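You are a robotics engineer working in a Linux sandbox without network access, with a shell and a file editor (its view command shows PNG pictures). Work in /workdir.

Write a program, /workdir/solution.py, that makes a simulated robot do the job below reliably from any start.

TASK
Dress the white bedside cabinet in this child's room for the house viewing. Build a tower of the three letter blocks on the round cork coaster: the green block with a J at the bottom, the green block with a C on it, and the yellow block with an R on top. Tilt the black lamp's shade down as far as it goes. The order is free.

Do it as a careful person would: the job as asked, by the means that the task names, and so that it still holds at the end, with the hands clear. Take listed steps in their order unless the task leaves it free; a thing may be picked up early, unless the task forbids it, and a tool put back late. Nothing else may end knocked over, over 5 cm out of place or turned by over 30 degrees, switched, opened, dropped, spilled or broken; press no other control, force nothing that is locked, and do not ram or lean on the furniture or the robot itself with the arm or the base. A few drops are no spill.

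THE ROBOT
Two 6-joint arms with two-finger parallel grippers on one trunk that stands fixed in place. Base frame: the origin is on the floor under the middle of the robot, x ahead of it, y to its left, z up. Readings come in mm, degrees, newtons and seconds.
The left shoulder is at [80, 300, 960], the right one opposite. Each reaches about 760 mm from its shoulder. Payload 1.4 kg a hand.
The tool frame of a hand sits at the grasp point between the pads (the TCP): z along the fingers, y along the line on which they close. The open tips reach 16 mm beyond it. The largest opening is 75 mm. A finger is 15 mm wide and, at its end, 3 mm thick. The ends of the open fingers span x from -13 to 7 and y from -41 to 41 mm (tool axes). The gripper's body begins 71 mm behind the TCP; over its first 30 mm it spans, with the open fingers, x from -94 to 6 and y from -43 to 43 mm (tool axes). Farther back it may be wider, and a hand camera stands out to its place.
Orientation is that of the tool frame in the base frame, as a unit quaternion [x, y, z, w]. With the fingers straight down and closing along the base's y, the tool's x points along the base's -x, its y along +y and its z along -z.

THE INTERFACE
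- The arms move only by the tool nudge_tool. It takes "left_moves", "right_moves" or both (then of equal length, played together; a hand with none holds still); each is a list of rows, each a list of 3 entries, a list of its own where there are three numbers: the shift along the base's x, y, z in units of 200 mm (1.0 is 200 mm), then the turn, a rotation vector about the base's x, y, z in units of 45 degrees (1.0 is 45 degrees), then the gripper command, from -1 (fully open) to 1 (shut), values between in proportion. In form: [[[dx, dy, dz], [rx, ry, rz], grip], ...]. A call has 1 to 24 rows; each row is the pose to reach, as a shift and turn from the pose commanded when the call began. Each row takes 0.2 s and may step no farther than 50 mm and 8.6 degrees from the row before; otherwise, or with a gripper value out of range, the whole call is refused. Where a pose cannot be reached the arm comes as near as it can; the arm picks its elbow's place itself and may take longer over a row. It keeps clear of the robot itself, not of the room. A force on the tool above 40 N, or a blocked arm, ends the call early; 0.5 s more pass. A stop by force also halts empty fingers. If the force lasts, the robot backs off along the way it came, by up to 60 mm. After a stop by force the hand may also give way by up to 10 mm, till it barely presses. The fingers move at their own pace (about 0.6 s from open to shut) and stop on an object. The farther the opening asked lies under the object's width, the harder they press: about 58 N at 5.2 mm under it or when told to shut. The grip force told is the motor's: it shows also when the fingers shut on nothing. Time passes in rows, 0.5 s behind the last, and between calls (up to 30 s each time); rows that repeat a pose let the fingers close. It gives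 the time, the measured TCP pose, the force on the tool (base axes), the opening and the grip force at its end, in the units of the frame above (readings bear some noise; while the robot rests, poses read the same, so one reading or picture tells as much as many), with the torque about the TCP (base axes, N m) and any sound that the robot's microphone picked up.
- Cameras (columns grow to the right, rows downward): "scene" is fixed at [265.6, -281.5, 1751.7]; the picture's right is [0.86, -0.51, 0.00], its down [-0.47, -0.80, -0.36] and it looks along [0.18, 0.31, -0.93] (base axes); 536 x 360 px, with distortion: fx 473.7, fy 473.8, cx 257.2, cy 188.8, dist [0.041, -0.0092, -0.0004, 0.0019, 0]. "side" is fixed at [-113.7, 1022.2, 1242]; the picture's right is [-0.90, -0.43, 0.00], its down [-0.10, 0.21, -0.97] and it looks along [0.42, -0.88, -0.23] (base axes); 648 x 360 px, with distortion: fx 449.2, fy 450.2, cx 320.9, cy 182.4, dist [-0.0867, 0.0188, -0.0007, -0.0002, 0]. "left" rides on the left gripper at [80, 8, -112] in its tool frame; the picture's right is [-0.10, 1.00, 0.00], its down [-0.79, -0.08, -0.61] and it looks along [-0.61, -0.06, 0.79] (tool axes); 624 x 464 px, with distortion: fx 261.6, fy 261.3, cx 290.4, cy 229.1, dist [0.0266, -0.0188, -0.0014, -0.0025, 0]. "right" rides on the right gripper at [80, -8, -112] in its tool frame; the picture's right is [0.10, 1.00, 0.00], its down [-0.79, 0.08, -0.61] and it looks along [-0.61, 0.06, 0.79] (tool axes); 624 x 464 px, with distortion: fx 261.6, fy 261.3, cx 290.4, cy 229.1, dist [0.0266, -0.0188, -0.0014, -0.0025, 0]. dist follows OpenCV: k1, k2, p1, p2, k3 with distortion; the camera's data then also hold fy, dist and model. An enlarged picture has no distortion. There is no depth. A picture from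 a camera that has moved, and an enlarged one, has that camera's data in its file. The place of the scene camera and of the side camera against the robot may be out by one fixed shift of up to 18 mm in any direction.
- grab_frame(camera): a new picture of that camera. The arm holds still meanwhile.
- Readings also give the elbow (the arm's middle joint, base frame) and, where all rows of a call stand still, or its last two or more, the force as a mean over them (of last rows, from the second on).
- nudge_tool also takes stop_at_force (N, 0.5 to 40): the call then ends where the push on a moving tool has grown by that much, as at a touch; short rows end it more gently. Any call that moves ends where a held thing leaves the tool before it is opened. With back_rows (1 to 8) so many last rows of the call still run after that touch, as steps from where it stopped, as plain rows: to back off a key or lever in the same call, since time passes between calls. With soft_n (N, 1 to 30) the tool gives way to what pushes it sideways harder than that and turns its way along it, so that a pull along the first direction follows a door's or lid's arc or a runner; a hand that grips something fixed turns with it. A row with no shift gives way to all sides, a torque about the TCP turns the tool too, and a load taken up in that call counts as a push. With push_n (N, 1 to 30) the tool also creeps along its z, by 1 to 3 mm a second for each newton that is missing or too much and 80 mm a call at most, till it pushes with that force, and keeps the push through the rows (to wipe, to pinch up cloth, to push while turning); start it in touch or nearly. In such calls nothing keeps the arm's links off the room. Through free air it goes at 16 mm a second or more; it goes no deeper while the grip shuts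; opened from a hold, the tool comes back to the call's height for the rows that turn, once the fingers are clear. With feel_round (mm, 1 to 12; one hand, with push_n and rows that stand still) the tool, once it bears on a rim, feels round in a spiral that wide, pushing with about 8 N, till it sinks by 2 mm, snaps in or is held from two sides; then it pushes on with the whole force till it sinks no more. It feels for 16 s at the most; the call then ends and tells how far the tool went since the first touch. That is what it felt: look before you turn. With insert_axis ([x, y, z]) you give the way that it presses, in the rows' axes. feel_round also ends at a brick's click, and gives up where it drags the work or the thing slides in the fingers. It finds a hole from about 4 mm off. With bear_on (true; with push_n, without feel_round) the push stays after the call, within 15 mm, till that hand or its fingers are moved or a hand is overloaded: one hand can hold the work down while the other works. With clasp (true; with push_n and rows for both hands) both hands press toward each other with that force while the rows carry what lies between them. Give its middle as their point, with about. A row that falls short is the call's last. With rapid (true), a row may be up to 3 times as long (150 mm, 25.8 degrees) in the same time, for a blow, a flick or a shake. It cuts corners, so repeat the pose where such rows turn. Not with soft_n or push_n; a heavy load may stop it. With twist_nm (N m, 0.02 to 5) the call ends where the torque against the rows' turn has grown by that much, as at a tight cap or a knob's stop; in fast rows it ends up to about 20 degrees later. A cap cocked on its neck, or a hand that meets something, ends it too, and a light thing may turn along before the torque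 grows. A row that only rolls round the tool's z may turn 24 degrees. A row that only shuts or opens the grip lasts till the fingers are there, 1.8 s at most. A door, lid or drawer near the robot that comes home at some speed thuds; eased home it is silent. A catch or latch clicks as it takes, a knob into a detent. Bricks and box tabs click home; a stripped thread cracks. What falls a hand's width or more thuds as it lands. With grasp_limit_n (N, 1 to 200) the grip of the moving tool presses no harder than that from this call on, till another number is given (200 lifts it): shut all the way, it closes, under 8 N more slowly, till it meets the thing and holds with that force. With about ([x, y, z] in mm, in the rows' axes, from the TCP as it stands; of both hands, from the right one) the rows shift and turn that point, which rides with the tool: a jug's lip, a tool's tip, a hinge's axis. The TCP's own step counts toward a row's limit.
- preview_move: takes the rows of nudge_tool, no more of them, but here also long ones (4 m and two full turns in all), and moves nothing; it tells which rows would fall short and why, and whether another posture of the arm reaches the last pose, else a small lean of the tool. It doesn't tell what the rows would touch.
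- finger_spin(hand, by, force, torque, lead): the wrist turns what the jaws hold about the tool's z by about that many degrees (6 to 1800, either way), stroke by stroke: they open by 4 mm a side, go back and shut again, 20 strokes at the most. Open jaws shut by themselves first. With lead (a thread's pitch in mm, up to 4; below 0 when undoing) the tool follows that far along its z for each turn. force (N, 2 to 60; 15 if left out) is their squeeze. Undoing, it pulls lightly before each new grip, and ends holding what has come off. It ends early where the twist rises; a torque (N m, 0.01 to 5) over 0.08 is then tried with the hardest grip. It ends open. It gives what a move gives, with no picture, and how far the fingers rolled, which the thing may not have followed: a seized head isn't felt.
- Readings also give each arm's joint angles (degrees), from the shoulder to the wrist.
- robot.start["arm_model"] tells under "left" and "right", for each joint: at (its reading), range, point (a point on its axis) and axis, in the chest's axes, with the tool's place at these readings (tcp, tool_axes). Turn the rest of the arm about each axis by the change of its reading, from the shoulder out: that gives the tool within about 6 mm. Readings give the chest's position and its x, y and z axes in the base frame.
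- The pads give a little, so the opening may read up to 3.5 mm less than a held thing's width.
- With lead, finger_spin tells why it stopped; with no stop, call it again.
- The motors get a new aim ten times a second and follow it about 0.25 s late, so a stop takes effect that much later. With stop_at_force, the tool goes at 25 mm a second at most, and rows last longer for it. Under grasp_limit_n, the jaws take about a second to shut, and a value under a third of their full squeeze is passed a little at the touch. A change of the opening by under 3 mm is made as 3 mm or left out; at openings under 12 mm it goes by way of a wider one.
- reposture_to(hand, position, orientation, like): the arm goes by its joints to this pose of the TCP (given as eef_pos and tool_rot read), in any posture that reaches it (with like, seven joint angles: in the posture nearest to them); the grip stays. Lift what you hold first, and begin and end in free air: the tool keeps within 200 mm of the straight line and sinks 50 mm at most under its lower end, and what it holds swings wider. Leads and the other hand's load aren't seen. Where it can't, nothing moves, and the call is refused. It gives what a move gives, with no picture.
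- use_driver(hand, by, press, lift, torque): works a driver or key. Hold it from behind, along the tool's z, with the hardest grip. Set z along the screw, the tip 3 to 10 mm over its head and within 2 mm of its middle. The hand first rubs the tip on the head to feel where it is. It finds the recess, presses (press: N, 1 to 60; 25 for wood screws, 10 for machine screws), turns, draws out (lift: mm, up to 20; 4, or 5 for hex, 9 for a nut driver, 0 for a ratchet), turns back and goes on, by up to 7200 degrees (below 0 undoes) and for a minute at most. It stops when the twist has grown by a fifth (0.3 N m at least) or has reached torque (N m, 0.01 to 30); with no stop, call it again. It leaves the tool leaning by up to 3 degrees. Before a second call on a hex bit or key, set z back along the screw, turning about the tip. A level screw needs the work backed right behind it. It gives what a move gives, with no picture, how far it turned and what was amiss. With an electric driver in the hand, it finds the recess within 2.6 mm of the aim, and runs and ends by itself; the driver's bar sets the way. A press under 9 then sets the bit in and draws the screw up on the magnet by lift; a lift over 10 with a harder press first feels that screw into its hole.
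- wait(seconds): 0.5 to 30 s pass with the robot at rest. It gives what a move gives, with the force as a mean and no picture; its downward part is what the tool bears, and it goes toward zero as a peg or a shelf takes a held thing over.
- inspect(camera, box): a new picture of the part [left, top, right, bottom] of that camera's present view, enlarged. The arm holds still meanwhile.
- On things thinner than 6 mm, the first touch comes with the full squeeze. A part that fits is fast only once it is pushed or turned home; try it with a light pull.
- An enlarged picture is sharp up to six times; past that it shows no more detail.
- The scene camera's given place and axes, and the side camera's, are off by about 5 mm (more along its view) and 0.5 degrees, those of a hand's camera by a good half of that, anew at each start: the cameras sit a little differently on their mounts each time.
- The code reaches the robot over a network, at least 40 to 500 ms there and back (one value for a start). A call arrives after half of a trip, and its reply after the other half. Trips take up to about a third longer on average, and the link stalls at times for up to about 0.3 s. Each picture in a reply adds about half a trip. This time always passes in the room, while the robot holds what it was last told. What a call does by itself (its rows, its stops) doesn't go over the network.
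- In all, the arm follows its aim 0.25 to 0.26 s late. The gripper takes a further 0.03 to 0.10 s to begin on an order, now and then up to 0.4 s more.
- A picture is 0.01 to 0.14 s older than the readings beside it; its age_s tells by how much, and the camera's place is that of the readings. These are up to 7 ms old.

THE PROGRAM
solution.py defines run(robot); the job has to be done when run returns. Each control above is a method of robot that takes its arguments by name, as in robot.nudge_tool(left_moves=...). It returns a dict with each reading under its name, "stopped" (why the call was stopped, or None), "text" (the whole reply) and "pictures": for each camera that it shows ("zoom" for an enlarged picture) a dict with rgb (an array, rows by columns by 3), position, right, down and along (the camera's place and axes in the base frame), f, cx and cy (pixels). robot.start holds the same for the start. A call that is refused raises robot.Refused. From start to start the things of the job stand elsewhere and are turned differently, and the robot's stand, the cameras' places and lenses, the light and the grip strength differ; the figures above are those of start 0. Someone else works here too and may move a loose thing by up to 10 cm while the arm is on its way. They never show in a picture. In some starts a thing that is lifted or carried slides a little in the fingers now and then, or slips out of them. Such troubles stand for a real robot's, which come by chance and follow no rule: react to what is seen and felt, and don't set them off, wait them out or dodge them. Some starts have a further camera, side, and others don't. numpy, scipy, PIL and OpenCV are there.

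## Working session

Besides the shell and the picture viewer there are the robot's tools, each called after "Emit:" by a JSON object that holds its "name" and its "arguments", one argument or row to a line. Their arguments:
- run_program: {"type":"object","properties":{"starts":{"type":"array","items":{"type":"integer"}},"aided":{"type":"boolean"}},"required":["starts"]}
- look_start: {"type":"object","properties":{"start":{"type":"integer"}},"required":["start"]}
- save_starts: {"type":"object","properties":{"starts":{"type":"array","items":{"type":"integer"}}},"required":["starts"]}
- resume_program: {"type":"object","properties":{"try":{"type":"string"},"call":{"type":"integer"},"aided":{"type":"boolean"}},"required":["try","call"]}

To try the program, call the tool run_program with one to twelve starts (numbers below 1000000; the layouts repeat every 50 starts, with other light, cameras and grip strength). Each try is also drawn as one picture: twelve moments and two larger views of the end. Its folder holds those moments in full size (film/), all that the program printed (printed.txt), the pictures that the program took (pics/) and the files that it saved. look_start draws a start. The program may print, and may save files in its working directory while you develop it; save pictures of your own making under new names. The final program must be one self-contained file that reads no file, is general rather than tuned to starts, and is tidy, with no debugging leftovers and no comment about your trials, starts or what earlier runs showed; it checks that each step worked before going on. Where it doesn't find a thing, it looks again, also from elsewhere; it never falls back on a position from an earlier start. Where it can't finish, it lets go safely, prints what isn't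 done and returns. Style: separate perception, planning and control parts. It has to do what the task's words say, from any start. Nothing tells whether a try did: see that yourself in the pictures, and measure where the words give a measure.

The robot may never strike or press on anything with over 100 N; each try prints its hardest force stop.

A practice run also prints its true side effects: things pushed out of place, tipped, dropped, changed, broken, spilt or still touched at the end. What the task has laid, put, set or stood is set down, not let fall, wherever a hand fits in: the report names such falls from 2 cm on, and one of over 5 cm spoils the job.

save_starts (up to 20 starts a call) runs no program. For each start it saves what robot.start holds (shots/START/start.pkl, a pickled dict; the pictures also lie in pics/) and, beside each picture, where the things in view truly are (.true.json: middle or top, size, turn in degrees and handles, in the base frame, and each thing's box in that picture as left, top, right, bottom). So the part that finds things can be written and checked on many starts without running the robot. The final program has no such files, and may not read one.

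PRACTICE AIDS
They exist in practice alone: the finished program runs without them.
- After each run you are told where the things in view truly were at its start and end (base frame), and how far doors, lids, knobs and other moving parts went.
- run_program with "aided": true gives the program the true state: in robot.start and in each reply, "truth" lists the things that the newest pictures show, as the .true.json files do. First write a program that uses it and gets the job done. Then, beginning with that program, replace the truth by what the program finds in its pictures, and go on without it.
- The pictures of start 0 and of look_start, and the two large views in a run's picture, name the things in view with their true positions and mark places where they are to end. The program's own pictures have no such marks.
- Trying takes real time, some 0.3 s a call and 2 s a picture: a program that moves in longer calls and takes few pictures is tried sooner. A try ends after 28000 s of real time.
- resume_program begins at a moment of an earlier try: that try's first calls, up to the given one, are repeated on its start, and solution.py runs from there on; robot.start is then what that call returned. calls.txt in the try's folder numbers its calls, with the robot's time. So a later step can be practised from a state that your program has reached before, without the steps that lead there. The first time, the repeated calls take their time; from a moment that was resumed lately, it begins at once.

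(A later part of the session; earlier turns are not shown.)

View /workdir/view/relooks.png

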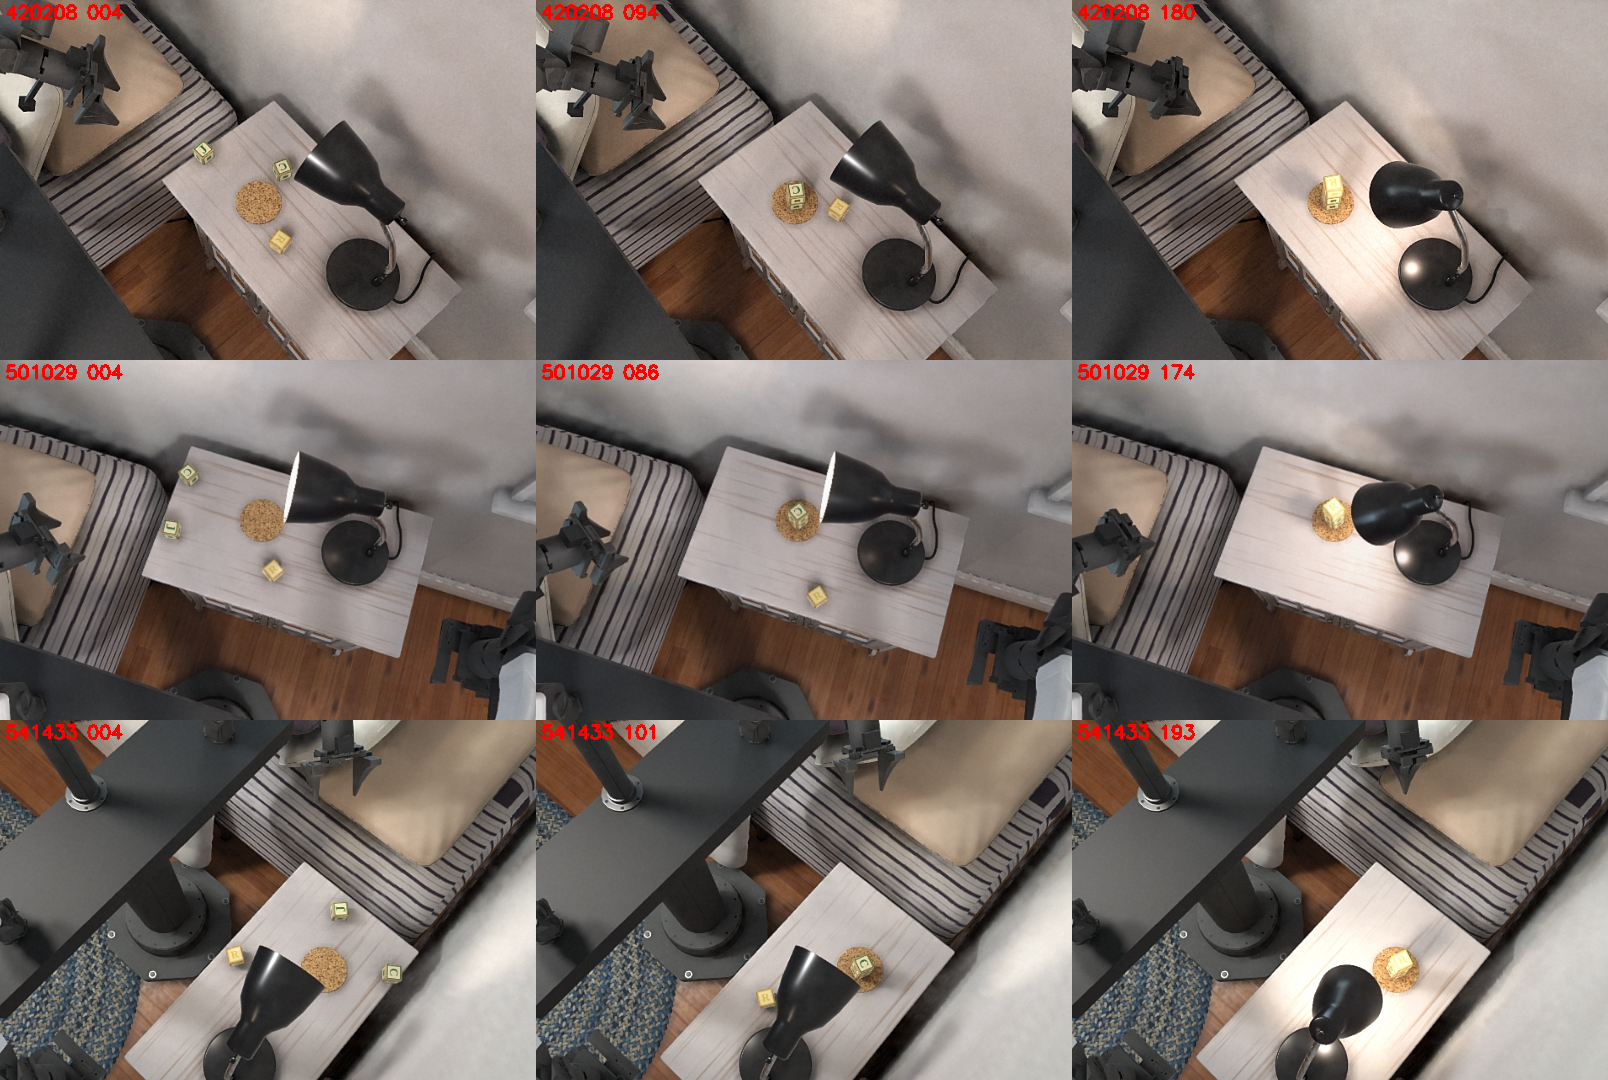

